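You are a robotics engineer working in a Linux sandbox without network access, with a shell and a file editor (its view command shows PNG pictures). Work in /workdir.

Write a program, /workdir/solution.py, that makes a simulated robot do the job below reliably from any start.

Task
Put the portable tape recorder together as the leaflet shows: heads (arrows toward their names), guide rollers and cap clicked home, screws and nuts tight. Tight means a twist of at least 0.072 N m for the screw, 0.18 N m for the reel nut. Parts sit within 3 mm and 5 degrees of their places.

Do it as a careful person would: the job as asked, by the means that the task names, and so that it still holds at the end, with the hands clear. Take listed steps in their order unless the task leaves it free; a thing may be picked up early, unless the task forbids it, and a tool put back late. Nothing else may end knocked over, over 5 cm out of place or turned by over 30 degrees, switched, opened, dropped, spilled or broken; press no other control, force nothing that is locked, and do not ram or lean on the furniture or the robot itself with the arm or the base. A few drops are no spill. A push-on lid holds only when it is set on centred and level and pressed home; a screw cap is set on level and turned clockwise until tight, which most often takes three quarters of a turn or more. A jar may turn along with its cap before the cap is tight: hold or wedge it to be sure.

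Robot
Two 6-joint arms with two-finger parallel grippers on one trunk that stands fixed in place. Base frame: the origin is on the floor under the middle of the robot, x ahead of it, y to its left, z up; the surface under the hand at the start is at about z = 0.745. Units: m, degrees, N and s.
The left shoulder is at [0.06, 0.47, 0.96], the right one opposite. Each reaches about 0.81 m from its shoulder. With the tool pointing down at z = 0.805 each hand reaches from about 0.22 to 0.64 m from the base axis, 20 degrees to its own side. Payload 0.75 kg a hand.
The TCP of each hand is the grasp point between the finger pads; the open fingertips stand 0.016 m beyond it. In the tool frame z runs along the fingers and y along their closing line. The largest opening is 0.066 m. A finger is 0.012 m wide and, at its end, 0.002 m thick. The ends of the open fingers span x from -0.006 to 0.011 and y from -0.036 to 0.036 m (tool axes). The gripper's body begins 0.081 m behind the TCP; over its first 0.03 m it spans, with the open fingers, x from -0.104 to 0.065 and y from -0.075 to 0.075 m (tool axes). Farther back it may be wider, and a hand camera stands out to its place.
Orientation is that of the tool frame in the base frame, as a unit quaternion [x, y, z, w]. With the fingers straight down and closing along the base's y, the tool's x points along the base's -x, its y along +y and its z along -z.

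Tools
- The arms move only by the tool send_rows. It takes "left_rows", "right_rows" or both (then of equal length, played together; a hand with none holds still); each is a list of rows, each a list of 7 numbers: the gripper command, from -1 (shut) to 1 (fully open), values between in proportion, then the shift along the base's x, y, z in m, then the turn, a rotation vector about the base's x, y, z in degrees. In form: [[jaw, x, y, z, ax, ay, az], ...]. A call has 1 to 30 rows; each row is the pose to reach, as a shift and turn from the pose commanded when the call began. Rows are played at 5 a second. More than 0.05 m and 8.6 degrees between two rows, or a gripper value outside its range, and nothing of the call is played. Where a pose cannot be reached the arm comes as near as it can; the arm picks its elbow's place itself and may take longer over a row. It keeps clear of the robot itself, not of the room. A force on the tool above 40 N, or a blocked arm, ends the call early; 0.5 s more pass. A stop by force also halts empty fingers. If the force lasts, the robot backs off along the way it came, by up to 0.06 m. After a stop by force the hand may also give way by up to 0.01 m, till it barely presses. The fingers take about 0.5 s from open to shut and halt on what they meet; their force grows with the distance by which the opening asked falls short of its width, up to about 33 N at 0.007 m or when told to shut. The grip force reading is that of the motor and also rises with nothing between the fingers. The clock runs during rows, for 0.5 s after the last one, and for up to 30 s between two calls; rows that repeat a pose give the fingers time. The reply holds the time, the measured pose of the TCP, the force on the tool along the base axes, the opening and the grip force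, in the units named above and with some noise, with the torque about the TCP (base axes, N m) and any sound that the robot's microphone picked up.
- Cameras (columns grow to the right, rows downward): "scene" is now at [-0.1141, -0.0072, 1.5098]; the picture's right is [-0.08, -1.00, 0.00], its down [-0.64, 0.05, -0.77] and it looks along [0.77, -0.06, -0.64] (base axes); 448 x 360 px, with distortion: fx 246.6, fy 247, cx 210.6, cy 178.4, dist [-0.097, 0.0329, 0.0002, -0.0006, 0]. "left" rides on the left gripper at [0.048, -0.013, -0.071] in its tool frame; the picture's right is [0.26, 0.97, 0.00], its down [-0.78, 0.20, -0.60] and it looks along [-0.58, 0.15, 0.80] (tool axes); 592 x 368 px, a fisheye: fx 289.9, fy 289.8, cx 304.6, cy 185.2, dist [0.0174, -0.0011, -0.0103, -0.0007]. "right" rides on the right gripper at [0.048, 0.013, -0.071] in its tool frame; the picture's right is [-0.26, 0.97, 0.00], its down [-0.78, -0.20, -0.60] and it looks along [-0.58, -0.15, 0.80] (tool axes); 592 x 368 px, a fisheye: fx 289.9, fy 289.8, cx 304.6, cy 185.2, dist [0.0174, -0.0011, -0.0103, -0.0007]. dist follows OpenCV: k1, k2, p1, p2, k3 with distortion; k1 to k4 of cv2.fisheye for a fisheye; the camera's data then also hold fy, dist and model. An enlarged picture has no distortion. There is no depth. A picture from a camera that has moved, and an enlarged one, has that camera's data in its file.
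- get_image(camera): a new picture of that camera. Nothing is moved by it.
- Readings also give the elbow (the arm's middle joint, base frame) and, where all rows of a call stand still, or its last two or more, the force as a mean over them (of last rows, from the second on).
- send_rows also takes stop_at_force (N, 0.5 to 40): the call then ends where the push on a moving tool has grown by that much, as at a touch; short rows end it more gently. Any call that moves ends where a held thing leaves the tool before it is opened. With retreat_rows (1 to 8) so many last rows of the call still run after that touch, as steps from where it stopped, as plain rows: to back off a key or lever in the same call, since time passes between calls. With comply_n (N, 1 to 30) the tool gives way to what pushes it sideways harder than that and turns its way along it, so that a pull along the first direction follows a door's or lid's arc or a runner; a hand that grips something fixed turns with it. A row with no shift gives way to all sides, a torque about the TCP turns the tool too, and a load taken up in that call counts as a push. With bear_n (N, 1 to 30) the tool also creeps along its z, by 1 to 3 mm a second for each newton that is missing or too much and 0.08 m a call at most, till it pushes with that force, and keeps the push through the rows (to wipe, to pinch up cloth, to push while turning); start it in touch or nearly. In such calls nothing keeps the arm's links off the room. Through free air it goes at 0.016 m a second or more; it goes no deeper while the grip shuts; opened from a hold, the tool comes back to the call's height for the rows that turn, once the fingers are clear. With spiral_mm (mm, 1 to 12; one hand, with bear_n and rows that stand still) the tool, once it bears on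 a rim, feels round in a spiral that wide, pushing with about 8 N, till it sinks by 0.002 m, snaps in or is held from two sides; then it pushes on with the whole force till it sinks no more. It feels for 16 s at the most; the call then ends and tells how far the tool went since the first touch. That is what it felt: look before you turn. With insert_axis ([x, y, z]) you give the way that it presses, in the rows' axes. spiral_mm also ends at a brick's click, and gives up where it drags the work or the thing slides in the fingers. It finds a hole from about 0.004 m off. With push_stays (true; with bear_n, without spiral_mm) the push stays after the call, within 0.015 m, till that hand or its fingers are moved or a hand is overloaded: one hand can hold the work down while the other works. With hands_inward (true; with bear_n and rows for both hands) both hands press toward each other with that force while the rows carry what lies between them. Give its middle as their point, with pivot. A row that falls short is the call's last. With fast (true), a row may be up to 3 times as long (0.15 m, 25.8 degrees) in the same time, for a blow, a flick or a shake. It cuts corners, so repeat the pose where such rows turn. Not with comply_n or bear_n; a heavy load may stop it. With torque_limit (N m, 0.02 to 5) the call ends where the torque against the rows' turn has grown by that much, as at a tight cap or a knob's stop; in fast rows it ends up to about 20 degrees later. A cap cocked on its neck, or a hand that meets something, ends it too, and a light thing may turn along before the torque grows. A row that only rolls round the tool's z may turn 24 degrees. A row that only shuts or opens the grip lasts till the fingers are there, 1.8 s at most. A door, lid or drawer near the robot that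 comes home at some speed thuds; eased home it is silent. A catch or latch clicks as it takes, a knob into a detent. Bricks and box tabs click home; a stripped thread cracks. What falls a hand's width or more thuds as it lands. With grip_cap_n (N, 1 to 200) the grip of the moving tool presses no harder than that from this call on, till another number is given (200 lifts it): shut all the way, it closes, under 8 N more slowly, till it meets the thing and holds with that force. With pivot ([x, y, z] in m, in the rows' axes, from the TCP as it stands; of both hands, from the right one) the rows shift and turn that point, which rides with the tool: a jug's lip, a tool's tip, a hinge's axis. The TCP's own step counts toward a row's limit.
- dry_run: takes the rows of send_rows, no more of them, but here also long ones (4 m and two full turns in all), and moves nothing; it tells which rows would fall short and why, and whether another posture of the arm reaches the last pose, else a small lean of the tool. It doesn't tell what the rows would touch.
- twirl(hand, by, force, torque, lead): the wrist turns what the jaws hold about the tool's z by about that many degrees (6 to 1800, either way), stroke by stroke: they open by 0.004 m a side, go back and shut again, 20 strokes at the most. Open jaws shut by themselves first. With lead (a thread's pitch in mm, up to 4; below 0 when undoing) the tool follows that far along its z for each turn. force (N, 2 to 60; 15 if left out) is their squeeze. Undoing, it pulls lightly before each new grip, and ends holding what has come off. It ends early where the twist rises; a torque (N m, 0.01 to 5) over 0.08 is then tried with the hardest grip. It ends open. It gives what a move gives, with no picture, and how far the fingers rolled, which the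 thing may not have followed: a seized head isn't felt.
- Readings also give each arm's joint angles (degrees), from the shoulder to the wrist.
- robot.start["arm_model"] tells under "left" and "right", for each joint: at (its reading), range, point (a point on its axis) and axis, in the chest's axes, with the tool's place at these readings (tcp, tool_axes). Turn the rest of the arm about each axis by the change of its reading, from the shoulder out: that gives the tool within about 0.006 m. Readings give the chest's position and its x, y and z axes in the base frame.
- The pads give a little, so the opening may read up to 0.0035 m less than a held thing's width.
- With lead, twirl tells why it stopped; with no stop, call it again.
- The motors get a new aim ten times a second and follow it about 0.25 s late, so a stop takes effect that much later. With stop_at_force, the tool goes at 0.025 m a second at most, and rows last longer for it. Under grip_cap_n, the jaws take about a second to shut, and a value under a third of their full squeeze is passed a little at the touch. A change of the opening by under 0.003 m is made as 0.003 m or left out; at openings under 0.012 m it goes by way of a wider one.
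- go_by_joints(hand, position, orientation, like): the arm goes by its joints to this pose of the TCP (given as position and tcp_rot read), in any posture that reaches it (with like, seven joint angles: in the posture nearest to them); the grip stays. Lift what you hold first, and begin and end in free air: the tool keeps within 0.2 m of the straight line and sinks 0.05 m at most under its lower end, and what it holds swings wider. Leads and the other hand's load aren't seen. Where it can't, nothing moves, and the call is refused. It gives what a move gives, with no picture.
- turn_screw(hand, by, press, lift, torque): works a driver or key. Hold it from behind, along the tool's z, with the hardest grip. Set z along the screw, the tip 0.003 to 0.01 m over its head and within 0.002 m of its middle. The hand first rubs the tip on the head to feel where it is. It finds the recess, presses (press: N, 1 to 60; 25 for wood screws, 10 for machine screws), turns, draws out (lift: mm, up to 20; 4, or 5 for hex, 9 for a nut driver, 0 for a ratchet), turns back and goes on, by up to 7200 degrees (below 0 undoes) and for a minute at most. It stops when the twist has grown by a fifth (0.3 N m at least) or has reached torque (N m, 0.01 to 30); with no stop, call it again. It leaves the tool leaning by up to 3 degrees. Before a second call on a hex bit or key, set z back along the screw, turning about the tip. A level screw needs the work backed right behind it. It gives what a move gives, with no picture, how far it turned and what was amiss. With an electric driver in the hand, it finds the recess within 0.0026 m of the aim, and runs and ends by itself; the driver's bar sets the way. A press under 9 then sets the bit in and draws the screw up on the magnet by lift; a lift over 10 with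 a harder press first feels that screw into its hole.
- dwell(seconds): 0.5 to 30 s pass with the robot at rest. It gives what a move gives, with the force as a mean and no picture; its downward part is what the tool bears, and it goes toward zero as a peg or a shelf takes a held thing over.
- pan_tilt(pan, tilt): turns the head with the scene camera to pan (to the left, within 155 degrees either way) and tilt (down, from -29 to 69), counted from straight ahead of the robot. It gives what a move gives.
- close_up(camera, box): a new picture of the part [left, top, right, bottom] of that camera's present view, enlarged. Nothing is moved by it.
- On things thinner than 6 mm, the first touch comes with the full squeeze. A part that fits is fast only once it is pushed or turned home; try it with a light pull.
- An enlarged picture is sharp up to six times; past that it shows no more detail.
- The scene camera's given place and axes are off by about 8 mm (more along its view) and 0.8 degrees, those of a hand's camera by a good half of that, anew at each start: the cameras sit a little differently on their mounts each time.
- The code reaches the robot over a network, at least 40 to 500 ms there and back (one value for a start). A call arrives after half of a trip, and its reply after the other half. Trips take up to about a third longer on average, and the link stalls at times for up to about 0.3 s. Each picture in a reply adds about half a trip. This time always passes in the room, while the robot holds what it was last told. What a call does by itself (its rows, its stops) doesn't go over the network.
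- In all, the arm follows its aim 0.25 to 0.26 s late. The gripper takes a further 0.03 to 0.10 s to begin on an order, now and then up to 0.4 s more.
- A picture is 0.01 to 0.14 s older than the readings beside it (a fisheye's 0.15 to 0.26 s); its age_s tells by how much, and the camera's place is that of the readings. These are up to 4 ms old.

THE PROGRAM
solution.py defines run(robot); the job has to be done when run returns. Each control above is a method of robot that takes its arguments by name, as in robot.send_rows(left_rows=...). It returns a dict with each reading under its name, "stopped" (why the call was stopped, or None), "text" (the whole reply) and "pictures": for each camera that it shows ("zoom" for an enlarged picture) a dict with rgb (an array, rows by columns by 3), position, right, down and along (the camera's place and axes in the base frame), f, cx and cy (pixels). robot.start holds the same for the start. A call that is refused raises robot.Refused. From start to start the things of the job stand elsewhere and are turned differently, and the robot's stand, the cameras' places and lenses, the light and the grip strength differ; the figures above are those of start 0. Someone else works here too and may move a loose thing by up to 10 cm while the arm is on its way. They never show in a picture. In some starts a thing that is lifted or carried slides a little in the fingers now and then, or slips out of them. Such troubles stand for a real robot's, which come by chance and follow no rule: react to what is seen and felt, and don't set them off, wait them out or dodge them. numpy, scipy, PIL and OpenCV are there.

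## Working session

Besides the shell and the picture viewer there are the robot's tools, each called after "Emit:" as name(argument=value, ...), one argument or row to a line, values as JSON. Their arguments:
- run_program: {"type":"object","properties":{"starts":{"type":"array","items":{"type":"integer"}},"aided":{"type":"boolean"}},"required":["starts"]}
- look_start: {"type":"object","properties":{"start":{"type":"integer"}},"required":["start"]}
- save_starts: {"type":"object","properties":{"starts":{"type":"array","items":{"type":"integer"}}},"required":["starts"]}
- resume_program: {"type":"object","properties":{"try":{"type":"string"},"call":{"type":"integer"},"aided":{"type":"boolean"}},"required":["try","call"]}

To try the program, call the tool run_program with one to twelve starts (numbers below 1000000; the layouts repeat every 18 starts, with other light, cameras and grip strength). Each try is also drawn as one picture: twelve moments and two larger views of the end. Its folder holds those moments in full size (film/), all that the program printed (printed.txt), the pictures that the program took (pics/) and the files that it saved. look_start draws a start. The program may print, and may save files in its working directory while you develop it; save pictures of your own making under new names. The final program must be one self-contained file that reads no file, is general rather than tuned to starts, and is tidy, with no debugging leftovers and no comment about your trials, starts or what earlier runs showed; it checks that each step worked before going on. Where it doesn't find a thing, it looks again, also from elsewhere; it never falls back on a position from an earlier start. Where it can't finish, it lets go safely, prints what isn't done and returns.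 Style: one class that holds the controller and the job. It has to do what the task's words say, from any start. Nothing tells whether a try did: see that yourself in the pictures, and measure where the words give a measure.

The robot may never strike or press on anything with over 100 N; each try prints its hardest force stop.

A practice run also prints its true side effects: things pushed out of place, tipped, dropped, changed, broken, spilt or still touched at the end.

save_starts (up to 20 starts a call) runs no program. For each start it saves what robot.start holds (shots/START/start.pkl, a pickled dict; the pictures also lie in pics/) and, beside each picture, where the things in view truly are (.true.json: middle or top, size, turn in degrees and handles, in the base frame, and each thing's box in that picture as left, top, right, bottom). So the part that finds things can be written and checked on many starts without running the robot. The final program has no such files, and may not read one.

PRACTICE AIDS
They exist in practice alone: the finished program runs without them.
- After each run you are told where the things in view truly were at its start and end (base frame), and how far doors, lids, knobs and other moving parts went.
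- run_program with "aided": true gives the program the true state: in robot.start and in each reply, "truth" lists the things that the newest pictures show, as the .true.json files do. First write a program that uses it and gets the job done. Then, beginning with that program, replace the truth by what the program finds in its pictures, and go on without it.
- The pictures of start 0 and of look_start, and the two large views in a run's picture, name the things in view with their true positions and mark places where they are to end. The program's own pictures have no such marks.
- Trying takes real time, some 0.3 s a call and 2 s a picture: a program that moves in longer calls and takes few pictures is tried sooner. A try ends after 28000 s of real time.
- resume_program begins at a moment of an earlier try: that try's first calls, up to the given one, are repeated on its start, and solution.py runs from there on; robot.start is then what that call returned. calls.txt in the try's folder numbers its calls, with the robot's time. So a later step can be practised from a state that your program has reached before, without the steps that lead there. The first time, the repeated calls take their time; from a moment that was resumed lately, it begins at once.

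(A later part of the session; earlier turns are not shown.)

```bash
cd /workdir/dev; cat src/e_robot.py
```

```text
# ---------------------------------------------------------------- the robot

LAG = np.radians([[-0.2, -1.6, -0.55, -0.12, -0.3, -0.12], [0.2, -0.5, -0.1, 0.12, -0.05, 0.12]])
LAG_RANGE = np.radians(1.3)
PLAY = np.radians([0.4, 1.0, 0.5, 0.3, 0.25, 0.25])
STIFFNESS = np.array([100, 255, 180, 60, 110, 15])
READ_SIGNS = {"left": (-1, 1, 1, -1, 1, -1), "right": (1, 1, 1, 1, 1, 1)}
FINGERTIPS, TOW_LAG = shift(z=15), 11 * MM
LEAN_BACK = {"left": frame(origin=(0.2, 0.68, 1)) @ leaning(55, 0), "right": frame(origin=(0.2, -0.68, 1)) @ leaning(-55, 0)}
OFFSETS, MOUNT = {"left": slice(0, 6), "right": slice(12, 18)}, {"left": slice(6, 12), "right": slice(18, 24)}
FLEX, PLACE = slice(24, 30), slice(30, 36)
FLEX_SPREAD = spread(0.7, 0.3)
TILE = np.array([90, 72])


class Mishap(Exception):
    """A step did not work out; the job looks again and tries anew."""


def loose_thing(name, pose, height):
    """A thing's pose is in the world while it lies about, in the tool's frame while held, and in the recorder's on its seat."""
    return SimpleNamespace(name=name, kind=THINGS[name], pose=pose, level=height, seat=None, latched=False, done=False)


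def doubt_about(part, pose, millimetres, degrees):
    """The covariance, in a part's frame, of steps about its middle along and around the base's axes."""
    return seen_from(inv(pose) @ frame(origin=carry(pose, part.middle)), spread(millimetres, degrees))


def line(start, end, millimetres, degrees=7.5):
    """Evenly spaced poses from one pose (left out) to another."""
    step = apart(start, end)
    count = int(max(np.linalg.norm(step[:3]) / MM / millimetres, np.degrees(np.linalg.norm(step[3:])) / degrees)) + 1
    return [nudged(start, step * (i + 1) / count) for i in range(count)]


def jacobian(hand, joints):
    """The tool's shift and turn, in the base's axes, for a turn of each joint."""
    tool, moved = tool_at(hand, joints), tool_at(hand, joints + 1e-5 * np.eye(6))
    return np.c_[moved[:, :3, 3] - tool[:3, 3], rotvec(moved[:, :3, :3] @ tool[:3, :3].T)].T / 1e-5


class Assembler:
    """The controller and the job."""

    def __init__(self, robot):
        self.robot, self.reply = robot, robot.start
        self.arms = {hand: SimpleNamespace(aim=self.joints(hand), lag=LAG.copy(), rising=np.ones(6, bool), jaw=1.0, parked=False,
                                           mount=inv(self.read_pose(hand)) @ camera_pose(robot.start["pictures"][hand]))
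                     for hand in HANDS}
        self.mats = dict.fromkeys(HANDS + ("scene",), np.array([4.8, -0.1, -0.15]))
        self.errors, self.doubt = np.zeros(36), np.zeros((36, 36))
        self.surveyed, self.head_error, self.looked_from = None, None, np.eye(4)
        self.floor, self.bare = np.full(MAP_SIZE, TABLE, np.float32), np.zeros(MAP_SIZE, bool)
        self.things, self.refuted, self.barred = [], [], []
        self.held, self.offered, self.leg = None, None, None
        self.snapped, self.moored = False, False

    # ---- where the hands and the recorder are

    def read_pose(self, hand):
        return frame(Rotation.from_quat(self.reply[hand + "_tcp_rot"]).as_matrix(), self.reply[hand + "_position"])

    def joints(self, hand):
        """The motors' angles, made finer than their readings with the help of the tool's pose."""
        angles = np.radians(np.delete(self.reply[hand + "_joint angles"], 2)) * READ_SIGNS[hand]
        tool, pose = tool_at(hand, angles), self.read_pose(hand)
        miss = np.r_[pose[:3, 3] - tool[:3, 3], rotvec(pose[:3, :3] @ tool[:3, :3].T)]
        weights = np.array([5, 5, 5, 0.8, 0.8, 0.8])
        gain = jacobian(hand, angles) * weights[:, None]
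        return angles + np.linalg.solve(gain.T @ gain + np.eye(6), gain.T @ (miss * weights))

    def gap(self, hand):
        return self.reply[hand + "_width"] / MM

    def tool(self, hand, errors=None, joints=None):
        """Where the tool truly is, as far as the pictures have told."""
        errors = self.errors if errors is None else errors
        joints = self.joints(hand) if joints is None else joints
        return nudged(tool_at(hand, joints + errors[OFFSETS[hand]]), errors[FLEX])

    def mount(self, hand, errors=None):
        return nudged(self.arms[hand].mount, (self.errors if errors is None else errors)[MOUNT[hand]])

    def recorder(self, errors=None):
        return nudged(self.surveyed, (self.errors if errors is None else errors)[PLACE])

    def scenery(self, *without):
        """The shapes of the recorder and of the things that lie about or are fitted, in the world."""
        return placed(lumps(RECORDER.shape), self.recorder()) + [
            body for thing in self.things if not any(thing is other for other in without)
            for body in placed(lumps(thing.kind.shape), self.pose_of(thing))]

    def landmarks(self):
        """The round parts that are home, and the shape of the recorder with them in its own frame."""
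        things = [thing for thing in self.things if thing.done and thing.kind.period < 360]
        return things, RECORDER.shape + [each for thing in things for each in placed(thing.kind.shape, thing.seat.pose)
                                         if each.facing is None]

    def thing_on(self, seat):
        return next((thing for thing in self.things if thing.seat is seat), None)

    def pose_of(self, thing):
        if thing.done:
            return self.recorder() @ thing.seat.pose @ turn("z", yaw_of(thing.pose))
        return self.recorder() @ thing.pose if thing.seat else thing.pose

    def reliefs(self, *without):
        return reliefs_of(self.floor, self.scenery(*without))

    # ---- moving

    def play(self, paths, **options):
        """Plays paths of poses as rows, for one hand or both; tells why the robot stopped early, if it did."""
        rows = {}
        for hand, poses in paths.items():
            poses, base = np.array(poses), tool_at(hand, self.arms[hand].aim)
            turns = np.degrees(rotvec(poses[:, :3, :3] @ base[:3, :3].T))
            jaws = np.full(len(poses), self.arms[hand].jaw)
            rows[hand + "_rows"] = np.c_[jaws, poses[:, :3, 3] - base[:3, 3], turns].round(7).tolist()
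        self.reply = reply = self.robot.send_rows(**rows, **options)
        self.snapped |= "snap" in reply["text"]
        for hand, poses in paths.items():
            arm = self.arms[hand]
            arm.aim, arm.parked = joints_for(hand, poses[-1]), False
            if reply["stopped"] or "out of reach" in reply["text"]:
                arm.aim = self.joints(hand) + arm.lag.mean(0)
                self.swing_to(hand, arm.aim)
        return reply["stopped"]

    def send(self, hand, aims, gap=None, **options):
        """Takes an arm through joint aims, after setting the fingers if asked."""
        arm = self.arms[hand]
        ends = tool_at(hand, np.array([arm.aim, *aims]))
        steps = [pose for start, end in zip(ends, ends[1:]) for pose in line(start, end, 48, 25 if options.get("fast") else 8.4)]
        if gap is not None:
            steps, arm.jaw = [ends[0]] + steps, float(np.clip(gap / 33 - 1, -1, 1))
        for first in range(0, len(steps), 30):
            if stopped := self.play({hand: steps[first:first + 30]}, **options):
                return stopped
        return None

    def swing_to(self, hand, aim):
        """Gives an arm a new aim by its joints, whatever it was told before, if the robot finds a way there."""
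        pose = tool_at(hand, aim)
        with suppress(self.robot.Refused):
            self.reply = self.robot.go_by_joints(
                hand=hand, position=pose[:3, 3].tolist(), orientation=Rotation.from_matrix(pose[:3, :3]).as_quat().tolist(),
                like=np.insert(np.degrees(aim) * READ_SIGNS[hand], 2, 0).tolist())
            self.arms[hand].aim = aim

    def follow(self, hand, tools, gap=None, pushes=0, **options):
        """Takes the tool through true poses, allowing for the joints' sag and friction, and pushing down (N) if asked."""
        arm, before, aims = self.arms[hand], self.joints(hand), []
        unflexed = np.array(tools) @ inv(nudged(np.eye(4), self.errors[FLEX]))
        wanted = joints_for(hand, unflexed, SAFE_REACH) - self.errors[OFFSETS[hand]]
        for joints, push in zip(wanted, np.broadcast_to(pushes, len(wanted))):
            moves = (abs(joints - before) > np.radians(0.12)) & (push < 6)
            arm.rising, before = np.where(moves, joints > before, arm.rising), np.where(moves, joints, before)
            aims.append(joints + np.where(arm.rising, arm.lag[1], arm.lag[0]) - jacobian(hand, joints)[2] * push / STIFFNESS)
        return self.send(hand, aims, gap, **options)

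    def glide(self, hand, tools, gap=None, fast=False):
        """Follows poses through free air."""
        stopped = self.follow(hand, tools, gap, fast=fast)
        if stopped:
            raise Mishap(stopped)
        self.learn_lag(hand)

    def touching(self, hand):
        return self.reply[hand + "_ft_force"][2] > 5.5

    def learn_lag(self, hand):
        """Notes how far the joints rest behind their aims. Only the shoulder's lag is learnt for each direction apart."""
        if not self.touching(hand):
            arm = self.arms[hand]
            change = arm.aim - self.joints(hand) - np.where(arm.rising, arm.lag[1], arm.lag[0])
            arm.lag += change
            arm.lag[int(not arm.rising[1]), 1] -= change[1]
            arm.lag = arm.lag.clip(LAG - LAG_RANGE, LAG + LAG_RANGE)

    def tip(self, tool):
        """The point that has to be placed exactly: the fingertips, or the leading end of the held part."""
        return (tool @ (self.held.pose @ shift(z=self.held.kind.lead) if self.held else FINGERTIPS))[:3, 3]

    def nudge(self, hand, goal):
        """A small, slow step toward a pose. The large joints turn back only for a good reason; the wrist makes up for them."""
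        arm, tool = self.arms[hand], self.tool(hand)
        gain, tip = jacobian(hand, self.joints(hand)), self.tip(tool)
        gain[:3] += np.cross(gain[3:].T, tip - tool[:3, 3]).T
        miss = np.r_[self.tip(goal) - tip, rotvec(goal[:3, :3] @ tool[:3, :3].T)]
        weights, large, options = np.array([1000, 1000, 800, 50, 50, 30]), np.arange(6) < 3, []
        for flips in np.ndindex(2, 2, 2, 1, 1, 1):
            rising = arm.rising ^ np.bool_(flips)
            found = lsq_linear(np.vstack([gain * weights[:, None], 40 * np.eye(6)]), np.r_[miss * weights, np.zeros(6)],
                               (np.where(large & rising, 0, -1), np.where(large & ~rising, 0, 1)), "bvls")
            options.append((found.cost + 0.3 * sum(flips), found.x))
        step = 0.9 * min(options, key=lambda option: option[0])[1]
        back = (abs(step) > np.radians(0.03)) & ((step > 0) != arm.rising)
        arm.rising = arm.rising ^ back
        step += 0.7 * back * np.sign(step) * PLAY
        stopped = self.send(hand, [arm.aim + step])
        if stopped:
            raise Mishap(stopped)

    def tip_miss(self, hand, goal):
        return (self.tip(self.tool(hand)) - self.tip(goal)) / MM

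    def creep(self, hand, goal, within, tries=6):
        """Nudges the tip to within so many millimetres of a pose, but no lower than what it meets."""
        for _ in range(tries):
            miss = self.tip_miss(hand, goal)
            blocked = max(miss[2], 0) * self.touching(hand)
            if np.hypot(*miss[:2]) < within and abs(miss[2] - blocked) < max(1.5 * within, 1.2):
                return True
            self.nudge(hand, shift(z=blocked) @ goal)
        return False

    def settle(self, hand, goal, within, pace=12, gap=None):
        """Brings the tool down to a pose, as exactly as asked if friction allows."""
        for _ in range(2):
            step = apart(self.tool(hand), goal)
            if np.linalg.norm(step[:3]) > 4.5 * MM or np.linalg.norm(step[3:]) > np.radians(1.5) or gap:
                above = shift(z=1.5) @ goal
                detour = [shift(z=5) @ above] if self.tool(hand)[2, 3] < above[2, 3] + MM else []
                self.glide(hand, line(self.tool(hand), (detour + [above])[0], pace) + [above] * len(detour), gap)
            there, gap = self.creep(hand, goal, within), None
            self.learn_lag(hand)
            if there:
                break
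        if np.linalg.norm(self.tip_miss(hand, goal)) > 12:
            raise Mishap("the hand is held up")

    def travel(self, hand, goal, gap=None, alone=True):
        """Up, across and down to a pose, clear of everything on the way."""
        if alone:
            self.park(HANDS[hand == "left"])
        here = self.tool(hand)
        first, last = joints_for(hand, here), joints_for(hand, goal)
        count = int(max(np.linalg.norm(goal[:3, 3] - here[:3, 3]) / 0.04, np.degrees(np.linalg.norm(last - first)) / 9)) + 2
        shares = np.linspace(0, 1, count + 1)
        shares = 0.5 * shares + 0.25 * (1 - np.cos(np.pi * shares))
        path = tool_at(hand, first + shares[:, None] * (last - first))
        path[:, :3, 3] = here[:3, 3] + shares[:, None] * (goal[:3, 3] - here[:3, 3])
        points = np.vstack(hand_points(50) + ((carry(self.held.pose, footprint(self.held.kind)),) if self.held else ()))
        fine = np.array([[nudged(a, share * apart(a, b)) for share in np.linspace(0, 1, 6)] for a, b in zip(path, path[1:])])
        rise = (22 - headroom(self.reliefs(self.held)[2], fine.reshape(-1, 4, 4), points)).reshape(count, -1) * MM
        needed = np.where(rise > 0, fine[..., 2, 3] + rise, 0).max(1)
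        rows_away = abs(np.arange(count + 1)[:, None] - np.arange(count) - 0.5)
        path[:, 2, 3] = np.maximum(path[:, 2, 3], (needed - 0.025 * np.maximum(rows_away - 2.5, 0)).max(1))
        self.glide(hand, line(here, path[0], 25) + list(path[1:]) + line(path[-1], goal, 20), gap)

    def park(self, hand):
        """Takes an arm out of the other's way and out of the head camera's view."""
        arm, goal = self.arms[hand], joints_for(hand, LEAN_BACK[hand])
        if not arm.parked:
            here = self.tool(hand)
            if here[2, 3] < 0.98:
                self.follow(hand, line(here, frame(origin=(0, 0, 1 - here[2, 3])) @ here, 40))
            self.swing_to(hand, goal)
            if abs(self.joints(hand) - goal).max() > 0.15:
                self.send(hand, np.linspace(arm.aim, goal, 21)[1:])
                self.swing_to(hand, goal)
            arm.lag, arm.parked = LAG.copy(), True

    def lift(self, hand, by):
        self.glide(hand, line(self.tool(hand), shift(z=by) @ self.tool(hand), 7))

    def grip(self, hand, gap):
        self.send(hand, [], gap)

    # ---- looking with a hand's camera

    def look(self, hand, box=(140, 0, 470, 330)):
        """A view from a resting hand. What the arm's flex was elsewhere is forgotten as it moves on."""
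        self.send(hand, [self.arms[hand].aim])
        picture = self.robot.close_up(camera=hand, box=list(box))["pictures"]["zoom"]
        step, self.looked_from = apart(self.looked_from, self.tool(hand)), self.tool(hand)
< truncated lines 281-322 >
....score > 0.68:
                break
        found, doubt, covariance = best
        if found.score < least:
            return False
        spreads = doubt @ gain.T
        self.errors = self.errors + spreads @ np.linalg.solve(covariance, apart(view.pose @ guess, found.pose))
        self.doubt = doubt - spreads @ np.linalg.solve(np.eye(6) + found.information @ covariance, found.information) @ spreads.T
        return True

    def sight_recorder(self, view, least=0.4):
        hand, joints, (things, shape) = view.hand, self.joints(view.hand), self.landmarks()
        return self.observe(self.restated(view, *things), shape, lambda errors: inv(
            self.tool(hand, errors, joints) @ self.mount(hand, errors)) @ self.recorder(errors), least)

    def sight_fingers(self, view):
        """The black fingers show best in a picture whose bright parts are flattened."""
        dark = make_view(dict(rgb=np.minimum(view.rgb, np.uint8(np.percentile(view.rgb, 60) * 0.6)), f=view.f,
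                              cx=view.centre[0], cy=view.centre[1]), view.pose)
        return self.observe(dark, fingers_shape(self.gap(view.hand)), lambda errors: inv(self.mount(view.hand, errors)), 0.8)

    def hover(self, hand, point, side=0, lean=-30, backs=(110, 150, 190)):
        """Holds the open hand so that its camera looks at a point."""
        outward = np.degrees(np.arctan2(*(point - SHOULDER[hand])[1::-1]))
        options = np.array([frame(origin=point) @ leaning(outward + side + 180 * (lean < 0) + veer, np.sign(lean) * tilt)
                            @ turn("y", -20) @ shift(z=-back) @ turn("y", 20)
                            for veer in (0, -15, 15) for tilt in abs(lean) + np.array([0, 10, 20, 30]) for back in backs])
        costs = tool_costs(hand, options, self.reliefs(), 66) + 0.015 * np.arange(len(options))
        if not np.isfinite(costs.min()):
            raise Mishap("a place to look from is out of reach")
        self.travel(hand, options[costs.argmin()], 66)

    def calibrate(self, hand):
        """Learns the camera's mount from the fingers, and the joints' offsets from the recorder seen in several postures."""
        middle, sights = self.recorder()[:3, 3] + (-0.04, 0.05 if hand == "left" else -0.05, 0), 0
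        for side, lean in ((0, -30), (35, 25), (-35, -40)):
            self.hover(hand, middle, side, lean)
            view = self.look(hand, (120, 0, 488, 368))
            self.sight_fingers(view)
            sights += self.sight_recorder(view, 0.55)
        if sights < 2:
            raise Mishap(f"the {hand} camera does not make out the recorder")

    # ---- surveying the table

    def overview(self):
        """One sharp picture of the table from the head, with the arms out of its way."""
        for hand in HANDS:
            self.park(hand)
        picture = self.robot.get_image(camera="scene")["pictures"]["scene"]
        whole = make_view(picture, camera_pose(picture))
        spots = pixels(whole, level(oblong(190, 850, -560, 600), TABLE / MM)).clip(0, whole.size)
        columns, rows = (np.linspace(low, high - tile, int(np.ceil((high - low - 4) / (tile - 4)))).astype(int).tolist()
                         for low, high, tile in zip(spots.min(0), spots.max(0), TILE))
        picture = stitch([self.robot.close_up(camera="scene", box=[x, y, *(TILE + (x, y)).tolist()])["pictures"]["zoom"]
                          for y in rows for x in columns])
        view = make_view(picture, camera_pose(picture))
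        self.paint(view, "scene")
        view.table = table_mask(view)
        blank(view, ~view.table)
        return view

    def spot_recorder(self, view):
        """The recorder's pose as the head's camera has it."""
        shape = self.landmarks()[1]
        if self.head_error is not None:
            found = fit(view, shape, inv(self.head_error) @ self.recorder(), spread((6, 6, 0.3), (0.05, 0.05, 2)), 6)
            if found.score > 0.6:
                return found.pose
        found = find_recorder(view)
        if not found or found.score < 0.45:
            raise Mishap("the recorder is not to be seen")
        return found.pose

    def learn_robot(self, view, seen):
        """Starts the estimate of all errors afresh from a first sight of the recorder."""
        self.errors, self.doubt = np.zeros(36), np.zeros((36, 36))
        self.surveyed = frame(righted(seen)[:3, :3], ground(view, pixels(view, seen[:3, 3]), TABLE + DECK))
        self.doubt[PLACE, PLACE] = spread((14, 14, 1), (0.1, 0.1, 1.5))
        for hand in HANDS:
            self.doubt[OFFSETS[hand], OFFSETS[hand]] = np.diag(np.radians([0.5, 0.5, 0.5, 1.5, 1.5, 3.5]) ** 2)
            self.doubt[MOUNT[hand], MOUNT[hand]] = spread((3.5, 3.5, 6), 0.6)
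        for hand in HANDS:
            self.calibrate(hand)

    def survey(self):
        """Finds the recorder and all loose things anew. The first time, it has the arms calibrated on the recorder."""
        self.things = [thing for thing in self.things if thing.seat]
        view = self.overview()
        seen, first = self.spot_recorder(view), self.head_error is None
        if first:
            self.learn_robot(view, seen)
        else:
            moved = apart(self.recorder(), self.head_error @ seen) * (1, 1, 0, 0, 0, 1)
            if np.linalg.norm(moved[:2]) > 6 * MM or abs(moved[5]) > np.radians(2):
                self.surveyed = nudged(self.recorder(), moved) @ inv(self.recorder()) @ self.surveyed
                self.doubt[PLACE, PLACE] += spread((4, 4, 0), (0, 0, 1))
        self.head_error = self.recorder() @ inv(seen)
        view.pose = self.head_error @ view.pose
        self.list_things(view, first)

    def list_things(self, view, first):
        """Lists the parts that are still to be fitted. Those that do not show clearly on the table may lie on the deck."""
        wanted, scenery = [seat.name for seat in SEATS if not self.thing_on(seat)], self.scenery()
        blank(view, silhouette(view, scenery, 3))
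        found = [(name, each, TABLE) for name, each in find_things(view, wanted + list(CLUTTER), TABLE, self.refuted)]
        self.floor, self.bare = floor_of(view, view.table)
        unsure = Counter(wanted) - Counter(name for name, each, _ in found if each.merit > 1.15)
        if unsure and not first:
            self.paint(view, "scene", True)
            blank(view, ~silhouette(view, placed(DECK_TOP, self.recorder())) | silhouette(view, scenery[1:], 2))
            found += [(name, each, TABLE + DECK) for name, each in find_things(view, unsure.elements(), TABLE + DECK, self.refuted)]
        wanted += CLUTTER
        for name, each, height in sorted(found, key=lambda option: -option[1].merit):
            if name in wanted:
                wanted.remove(name)
                self.things.append(loose_thing(name, each.pose, height))

    def search(self, name):
        """Looks for a part with the hands' cameras, where the head's may not see it."""
        x, y, _ = self.recorder()[:3, 3]
        beside = [(x + ahead, y + side * aside) for side in (1, -1) for ahead, aside in ((0, 0.24), (0.16, 0.12))]
        for spot in beside[:2] + [(0.29, aside) for aside in (0.35, 0.17, 0, -0.17, -0.35)] + beside[2:]:
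            hand = HANDS[int(spot[1] < 0)]
            with suppress(Mishap):
                self.hover(hand, np.r_[spot, TABLE], backs=(180, 220))
                view = self.look(hand, (130, 0, 480, 350))
                self.paint(view, hand)
                blank(view, silhouette(view, view.screens + self.scenery(), 8))
                for _, found in find_things(view, [name], TABLE, self.refuted):
                    if found.merit > 1.1:
                        self.things.append(loose_thing(name, found.pose, TABLE))
                        return
        raise Mishap(f"the {name} is nowhere to be seen")

    # ---- taking and placing

    def sight_resting(self, view, thing):
        """Finds a loose thing in a hand's view, near where it was last seen; False if it does not show there."""
        part, before, others = thing.kind, thing.pose, self.scenery(thing)
        self.paint(view, view.hand, thing.level > TABLE)
        blank(view, silhouette(view, view.screens) | silhouette(view, others) & ~silhouette(view, placed(part.shape, before), 25))
        view.screens += others
        if part.radius > 0.05:
            found = fit(view, part.shape, before, doubt_about(part, before, (5, 5, 1.5), (0.5, 0.5, 4)), 6)
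            found.colour = match(view, part, [found.pose], 0)[0][0]
        else:
            rests = part.rests + part.perches
            where = np.r_[carry(before, part.middle)[:2], thing.level], 0.02, ((2, 2, 1.5), (0.5, 0.5, 6)), 0, before
            found = find(view, part, rests, *where)
            if found.score < 0.55:
                found = max([found] + [find(view, part, [rest], *where) for rest in rests],
                            key=lambda each: each.colour + 0.8 * each.score)
        in_place = np.linalg.norm(carry(found.pose, part.middle) - carry(before, part.middle)) < 8 * MM
        shows = found.colour + found.score > (0.85 if in_place else 1) and found.score > 0.42 * (thing.level > TABLE)
        if shows:
            thing.pose = nearest_copy(part, found.pose, before)
        return shows

    def visit(self, thing, spot, backs=(80, 110, 150)):
        """A hand's view from above a spot on the table, in which a loose thing is found anew."""
        hand = HANDS[int(spot[1] < 0)]
        self.hover(hand, spot, backs=backs)
        view = self.look(hand, (110, 0, 500, 368))
        if not self.sight_resting(view, thing):
            self.refuted.append((thing.name, thing.pose[:3, 3]))
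            raise Mishap(f"the {thing.name} is not where it was")
        return view

    def sight_cover(self, thing):
        """Looks at the cover from beside it, to tell its open side from its closed one."""
        evidence = 0
        for spot in sorted(carry(thing.pose, [(0, side * 0.09, 0) for side in (-1, 1)]), key=lambda spot: spot[0]):
            if abs(evidence) < 0.1:
                evidence += closed_side(self.visit(thing, spot, (130, 170)), thing.pose)
        thing.pose = thing.pose @ turn("z", 180 * (evidence < 0))

    def take(self, thing, leg):
        """Grips a resting thing as planned, after two looks from ever nearer; False if it lies otherwise than thought."""
        hand, part = leg.hand, thing.kind
        thing.pose, leg.name, self.leg = leg.start, thing.name, leg

        def grasp(back=0, up=0):
            return shift(z=up + leg.rise) @ tools_for(thing.pose @ leg.hold, leg.lean, part.room, part.bite) @ shift(z=-back)

        self.travel(hand, grasp(40, 20), min(part.width + 30, 66))
        if not self.sight_resting(self.look(hand), thing):
            self.visit(thing, carry(thing.pose, part.middle))
            return False
        if np.degrees(np.linalg.norm(apart(leg.start, thing.pose)[3:])) > 25:
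            return False
        self.settle(hand, grasp(10, 12), 1.5, gap=min(part.width + 9, 66))
        view = self.look(hand, (185, 40, 425, 280))
        view.screens += self.scenery(thing)
        found = fit(view, part.shape, thing.pose, doubt_about(part, thing.pose, (1, 1, 0.8), (0.5, 0.5, 1.5)), 0)
        if found.score > 0.35:
            thing.pose = nearest_copy(part, found.pose, thing.pose)
        self.settle(hand, grasp(4, 8), 0.6)
        self.settle(hand, grasp(), 0.6, 4)
        self.grip(hand, 0)
        leg.start, thing.pose, self.held = thing.pose, inv(self.tool(hand)) @ thing.pose, thing
        thing.pose[1, 3] -= (thing.pose @ leg.hold)[1, 3]
        self.check_grip(hand, thing)
        self.lift(hand, 15)
        return True

    def holds(self, hand, thing):
        return abs(self.gap(hand) - thing.kind.width + 1.5) < 3.5 + 0.04 * thing.kind.width

    def check_grip(self, hand, thing):
        if not self.holds(hand, thing):
            raise Mishap(f"the {thing.name} is not between the fingers")

    def sight_held(self, view, loose):
        """Measures how the held thing sits between the fingers."""
        thing, tool = self.held, self.tool(view.hand)
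        self.check_grip(view.hand, thing)
        self.restated(view, thing)
        for doubt in (spread((1.5, 0.4, 1.5), (2, 4, 2)) if loose else spread((0.6, 0.3, 0.6), (1, 1.5, 1)),
                      spread((3, 0.4, 3), (2, 12, 2))):
            found = fit(view, thing.kind.shape, tool @ thing.pose, seen_from(inv(thing.pose) @ shift(z=12), doubt), 4)
            if found.score > (0.3 if doubt[0, 0] < (2 * MM) ** 2 else 0.45):
                thing.pose = inv(tool) @ found.pose
            if found.score > 0.55:
                break

    def release(self, hand):
        """Opens a little, then draws the hand straight up."""
        thing, tool = self.held, self.tool(hand)
        self.grip(hand, min(thing.kind.width + 9, 66))
        thing.pose, self.held = tool @ thing.pose, None
        self.lift(hand, 25)

    def put_down(self, hand, pose):
        thing = self.held
        self.travel(hand, shift(z=20) @ pose @ inv(thing.pose))
        self.sight_held(self.look(hand), True)
        goal = pose @ inv(thing.pose)
        self.settle(hand, shift(z=6) @ goal, 2)
        self.follow(hand, line(self.tool(hand), shift(z=-1.5) @ goal, 3))
        self.release(hand)
        thing.pose, thing.level = pose, TABLE + DECK * (pose[2, 3] > TABLE + DECK / 2)

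    def fetch(self, seat):
        """Takes a part for a seat in a grasp that suits it, handing it over or turning it on the table if need be."""
        if not any(thing.name == seat.name and not thing.seat for thing in self.things):
            self.search(seat.name)
        if seat.name == "head cover":
            self.sight_cover(next(thing for thing in self.things if thing.name == seat.name))
        barred = [leg for leg in self.barred if leg.name == seat.name]
        for attempt in range(8):
            options = []
            for thing in self.things:
                if thing.name == seat.name and not thing.seat:
                    reliefs = self.reliefs(thing)
                    goals, costs = seat_costs(seat, self.recorder(), reliefs)
                    options.append((first_leg(thing.kind, thing.pose, self.recorder() @ goals, costs, reliefs, self.bare, barred), thing))
            leg, thing = min(options, key=lambda option: option[0].cost)
            if not np.isfinite(leg.cost):
                if attempt > 1:
                    raise Mishap(f"there is no way to bring the {seat.name} to its place")
                self.visit(thing, carry(thing.pose, thing.kind.middle))
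            elif not self.take(thing, leg):
                barred.append(leg)
            elif leg.last:
                return leg.hand, inv(self.recorder()) @ leg.end
            else:
                self.put_down(leg.hand, leg.end)
        raise Mishap(f"the {seat.name} could not be brought into a fit grasp")
```

```bash
cd /workdir/dev; sed -n 276,326p src/e_robot.py; cat src/d_plan.py
```

```text
    def look(self, hand, box=(140, 0, 470, 330)):
        """A view from a resting hand. What the arm's flex was elsewhere is forgotten as it moves on."""
        self.send(hand, [self.arms[hand].aim])
        picture = self.robot.close_up(camera=hand, box=list(box))["pictures"]["zoom"]
        step, self.looked_from = apart(self.looked_from, self.tool(hand)), self.tool(hand)
        kept = np.exp(-np.linalg.norm(step[:3]) / 0.12 - np.linalg.norm(step[3:]) / 0.7)
        self.errors[FLEX] *= kept
        self.doubt[FLEX] *= kept
        self.doubt[:, FLEX] *= kept
        self.doubt[FLEX, FLEX] += (1 - kept ** 2) * FLEX_SPREAD
        self.doubt[PLACE, PLACE] += spread((0.1, 0.1, 0), (0, 0, 0.02))
        view = make_view(picture, np.eye(4))
        view.hand = hand
        return self.restated(view)

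    def paint(self, view, camera, on_deck=False):
        mat = mat_tint(view)
        if mat is not None:
            self.mats[camera] = mat
        add_paints(view, self.mats[camera], silhouette(view, placed(DECK_TOP, self.recorder())) if on_deck else None)

    def restated(self, view, *without):
        """The view with the camera's pose as now believed, and with all that can hide things from it but those given."""
        tool = self.tool(view.hand)
        view.pose = tool @ self.mount(view.hand)
        view.screens = placed(fingers_shape(self.gap(view.hand), 75, 1), tool)
        for thing in self.things:
            if not any(thing is other for other in without):
                if thing is self.held:
                    view.screens += placed(lumps(thing.kind.shape), tool @ thing.pose)
                elif thing.seat:
                    view.screens += placed(lumps(thing.kind.shape), self.pose_of(thing))
        return view

    def observe(self, view, shape, predict, least):
        """Corrects the errors' estimate by where a shape, predicted from them in the camera's frame, shows in a view.
        Where it shows poorly, the estimate may be worse than thought, or the recorder may have been pushed."""
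        guess, pushed, best = predict(self.errors), np.zeros((36, 36)), None
        gain = np.array([apart(guess, predict(self.errors + step)) for step in 1e-5 * np.eye(36)]).T / 1e-5
        pushed[PLACE, PLACE] = spread((8, 8, 0), (0, 0, 2.5))
        for doubt, needed in ((self.doubt, 0), (2 * self.doubt, 0), (self.doubt + pushed, 0.7)):
            covariance = gain @ doubt @ gain.T + spread(0.15, 0.08)
            wide = best or np.trace(covariance[3:, 3:]) > np.radians(0.75) ** 2
            found = fit(view, shape, view.pose @ guess, covariance, 8 if wide else 0)
            if not best or found.score > max(best[0].score + 0.1, needed):
                best = found, doubt, covariance
            if best[0].score > 0.68:
                break
        found, doubt, covariance = best
        if found.score < least:
            return False


# ---------------------------------------------------------------- choosing grasps
# A relief is a map of the heights of everything on the table, in cells of a millimetre.

LEANS, TURNS = np.arange(-140, 141, 5), np.arange(-240, 241, 10)
PAD_MIDDLE, PAD_HALF, FINGERTIP = 2.9, 5, 16
CLICK = 32  # N
PARKING_SPOTS = [(0.42, 0), (0.33, 0), (0.36, 0.14), (0.36, -0.14), (0.42, 0.3), (0.42, -0.3)]


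def cells(points):
    return ((points[..., :2] - MAP_CORNER) / MM).astype(np.int32).clip(0, np.array(MAP_SIZE) - 1)


def heights_at(relief, points):
    cell = cells(points)
    return relief[cell[..., 0], cell[..., 1]]


def reliefs_of(floor, shape):
    """The relief with its things grown by 1, 4 and 12 mm."""
    relief = floor.copy()
    for body in sorted(lumps(shape), key=lambda body: body.points[:, 2].max()):
        cv2.fillConvexPoly(relief, cv2.convexHull(cells(body.points)[:, ::-1].copy()), float(body.points[:, 2].max()))
    return [cv2.dilate(relief, cv2.getStructuringElement(cv2.MORPH_ELLIPSE, (2 * grown + 1,) * 2)) for grown in (1, 4, 12)]


def headroom(relief, poses, points):
    """For each pose, how far (mm) the lowest of some points that ride with it stays above a relief."""
    lowest = []
    for some in np.array_split(np.float32(poses), len(poses) // 1000 + 1):
        spots = np.float32(points) @ some[:, :3, :3].transpose(0, 2, 1) + some[:, None, :3, 3]
        lowest.append((spots[..., 2] - heights_at(relief, spots)).min(1))
    return np.concatenate(lowest) / MM


def tools_for(holds, leans, room, bite=9):
    """Tool poses that take holds with the middle of the pads, or nearer their lower corner where room (mm) is short,
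    and no farther than `bite` from the fingertips."""
    tools = holds @ leaning(0, leans)
    sine, cosine = tools[..., 2, 0], np.maximum(-tools[..., 2, 2], 0.3)
    inset = np.minimum(PAD_HALF, 0.5 * room / np.maximum(abs(sine), 1e-3))
    x, z = PAD_MIDDLE - np.sign(sine) * (PAD_HALF - inset), FINGERTIP - np.minimum((room - inset * abs(sine)) / cosine, bite)
    tools[..., :3, 3] -= (x[..., None] * tools[..., :3, 0] + z[..., None] * tools[..., :3, 2]) * MM
    return tools


def rise_for(tools, relief, gap):
    """How far (mm) tool poses must be raised for the fingertips to clear a relief."""
    return np.maximum(-headroom(relief, tools, hand_points(gap)[0]), 0)


def tool_costs(hand, tools, reliefs, gap, give=1, push=0):
    """How bad tool poses are for an arm, if they may be raised by `give` mm over what stands around; infinite if unfit."""
    flat = tools.reshape(-1, 4, 4)
    costs = ramp(180 - tilt_of(flat), 5, 61) + np.where(abs(flat[:, 2, 1]) < 0.25, 0, np.inf)
    able = np.isfinite(costs)
    costs[able] += strain(hand, flat[able], push)
    able = np.isfinite(costs)
    flat, body = flat[able], hand_points(gap)[1]
    needed, wished = (rise_for(flat, relief, gap) for relief in reliefs[:2])
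    spare = [headroom(relief, flat, body) + wished.clip(max=give) for relief in reliefs]
    costs[able] += (np.where((needed > give) | (spare[0] < 1), np.inf, 0.15 * needed) + 0.1 * wished.clip(max=8)
                    + ((15 - spare[1]).clip(0, 25) / 12) ** 2 + 0.5 * (spare[2] < 3))
    return costs.reshape(tools.shape[:-2])


def copies(part, pose):
    """The poses that are the same as one, for a part that is symmetric about its axis."""
    return pose @ turn("z", np.arange(0, 360, part.period if abs(pose[2, 2]) > 0.9 else 360))


def nearest_copy(part, pose, other):
    alike = copies(part, pose)
    return alike[np.einsum("kij,ij->k", alike[:, :3, :3], other[:3, :3]).argmax()]


def grasp_costs(part, poses, reliefs, give=1, push=0):
    """Costs by pose, hand, hold and lean."""
    tools = tools_for((poses[:, None] @ part.holds)[:, :, None], LEANS, part.room, part.bite)
    return np.stack([tool_costs(hand, tools, reliefs, part.width + 9, give, push) for hand in HANDS], 1)


def seat_costs(seat, recorder, reliefs):
    """The poses in which a part may go onto its seat, in the recorder's frame, and their costs by grasp."""
    part, yaws = KINDS[seat.name], np.arange(0, 360, 10 if seat.name != "head cover" else 360)
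    goals = seat.pose @ turn("z", yaws)
    costs = grasp_costs(part, recorder @ shift(z=seat.rest * (seat.task == "screw")) @ goals, reliefs,
                        push=CLICK * (seat.task == "click"))
    if seat.task == "screw":
        costs = np.max([np.roll(costs, back, 0) for back in range(6)], 0)
    elif seat.task == "click" and part.period == 360:
        askew = abs(wrapped(yaws))[:, None, None, None]
        costs += np.where(askew <= 10, 0.15 * askew, 14 + askew / 100) + 1.5 * (LEANS > 0)
    return goals, costs


def within_reach(recorder, floor):
    """Whether the hands can serve all seats of a recorder that stands so with some ease."""
    shape = placed(RECORDER.shape, recorder)
    for each in SEATS:
        if seat_costs(each, recorder, reliefs_of(floor, shape))[1].min() > 3.5:
            return False
        shape += placed(KINDS[each.name].shape, recorder @ each.pose)
    return True


def pin_grasps(recorder, reliefs):
    """The best pair of pins to tow the recorder by: a grasp for each hand, in the recorder's frame."""
    options = []
    for x, y, height in PIN_PAIRS:
        total, grasps = 0, {}
        for hand, side in zip(HANDS, np.sign(recorder[1, 0]) * np.array([1, -1])):
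            holds = shift(side * x, y, height) @ turn("z", np.arange(0, 360, 10))
            tools = tools_for(holds[:, None], LEANS, height - 4, 14).reshape(-1, 4, 4)
            costs = tool_costs(hand, recorder @ tools, reliefs, 24)
            grasps[hand], total = tools[costs.argmin()], total + costs.min()
        options.append(SimpleNamespace(cost=total, grasps=grasps))
    return min(options, key=lambda option: option.cost)


def footprint(part):
    """Points all through a part."""
    points = []
    for body in lumps(part.shape):
        points += [np.linspace(body.points.mean(0), corner, 2 + int(part.radius / 0.008)) for corner in body.points]
    return np.unique((np.vstack(points) / 0.004).round() * 0.004, axis=0)


def parking_poses(part, relief, bare, toppled=False):
    """Ways to put a part down on the bare table or on the deck: for each of some spots and rests, one for each turn.
    A round part that has toppled may be put down on its side."""
    rests = part.rests + [each for each in part.perches if toppled and part.period < 90 and abs(each[2, 2]) < 0.1]
    grid = np.stack(np.mgrid[0.25:0.66:0.008, -0.44:0.44:0.008], -1).reshape(-1, 2)
    yaws, points, groups = np.arange(0, 360, 15), footprint(part), []
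    for height, anchors in ((TABLE, PARKING_SPOTS), (TABLE + DECK, PARKING_SPOTS[:1])):
        even = abs(relief - height) < MM
        space = np.minimum(cv2.distanceTransform(np.uint8(even), cv2.DIST_L2, 3) - 10,
                           cv2.distanceTransform(np.uint8(bare | (height > TABLE)), cv2.DIST_L2, 3) - 12)
        spots = grid[heights_at(space, grid) > 0]
        for rest in rests if len(spots) else ():
            turns = turn("z", yaws * (part.period == 360 or rest[2, 2] < 0.9)) @ rest
            outlines = [cv2.convexHull(np.float32(carry(each, points)[:, :2]))[:, 0] for each in turns]
            clear = np.array([heights_at(space, spots[:, None] + np.vstack(np.linspace(each, np.roll(each, 1, 0), 8))).min(1)
                              for each in outlines])
            for anchor in anchors:
                merit = np.where(clear > 0, np.minimum(clear, 20) * MM, -1) - 0.2 * np.linalg.norm(spots - anchor, axis=1)
                poses = turn("z", yaws) @ rest
                poses[:, :3, 3] += np.c_[spots[merit.argmax(1)], np.full(len(yaws), height)]
                groups.append(poses[merit.max(1) > -0.04])
    return [each for each in groups if len(each)]


def first_leg(part, pose, goals, goal_costs, reliefs, bare=None, barred=()):
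    """The first move on the cheapest way from a resting pose to one of the goals, if need be over bare spots on the table."""
    starts = copies(part, pose)
    give = min(np.ptp(carry(pose, corners_of(part.shape))[:, 2]) / MM / 2 - 1, 9)
    start_costs = grasp_costs(part, starts, reliefs, give)
    for leg in barred:
        start_costs[:, HANDS.index(leg.hand), :, abs(LEANS - leg.lean) < 8] += 1.5
    ends, end_costs = goals, goal_costs
    if bare is not None and (start_costs.min(0) + goal_costs.min(0)).min() > 3:
        groups = parking_poses(part, reliefs[0], bare, pose[2, 2] < 0.9)
        spots = np.concatenate(groups or [np.zeros((0, 4, 4))])
        costs = grasp_costs(part, spots, reliefs) + 2.0 * (spots[:, 2, 3] > TABLE + DECK / 2)[:, None, None, None]
        leaving = np.concatenate([np.broadcast_to(block.min(0), block.shape) if part.period < 90 and abs(each[0, 2, 2]) > 0.9
                                  else block for each, block in zip(groups, np.split(costs, np.cumsum([len(g) for g in groups])))]
                                 or [costs])
        ends = np.concatenate([goals, spots])
        for _ in range(3):
            onward = (leaving + end_costs.min(0)).min((1, 2, 3)) + 2.5
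            end_costs = np.concatenate([goal_costs, costs + onward[:, None, None, None]])
    totals = start_costs.min(0) + end_costs.min(0)
    hand, hold, lean = np.unravel_index(totals.argmin(), totals.shape)
    start, end = (each[:, hand, hold, lean].argmin() for each in (start_costs, end_costs))
    rise = rise_for(tools_for(starts[start] @ part.holds[hold], LEANS[[lean]], part.room, part.bite), reliefs[1], part.width + 9)[0]
    return SimpleNamespace(cost=totals.min(), rise=min(rise, give), hand=HANDS[hand], hold=part.holds[hold], lean=LEANS[lean],
                           start=starts[start], end=ends[end], last=end < len(goals))


def best_stroke(part, pose, reliefs, penalty, anywhere):
    """The hand, grasp and turn (degrees) that turn a fitted part best, with a penalty for each of the TURNS."""
    costs = grasp_costs(part, pose @ turn("z", np.arange(0, 360, 10)), reliefs, push=CLICK * (not anywhere))
    back, forth = (np.maximum.accumulate([np.roll(costs, -way * step, 0) for step in range(25)]) for way in (-1, 1))
    totals = np.concatenate([back[:0:-1], forth])[:, :36 if anywhere else 1] + penalty[:, None, None, None, None]
    by, start, hand, hold, lean = np.unravel_index(totals.argmin(), totals.shape)
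    return SimpleNamespace(cost=totals.min(), hand=HANDS[hand], by=TURNS[by],
                           grasp=tools_for(turn("z", 10 * start) @ part.holds[hold], LEANS[lean], part.room, part.bite))
```

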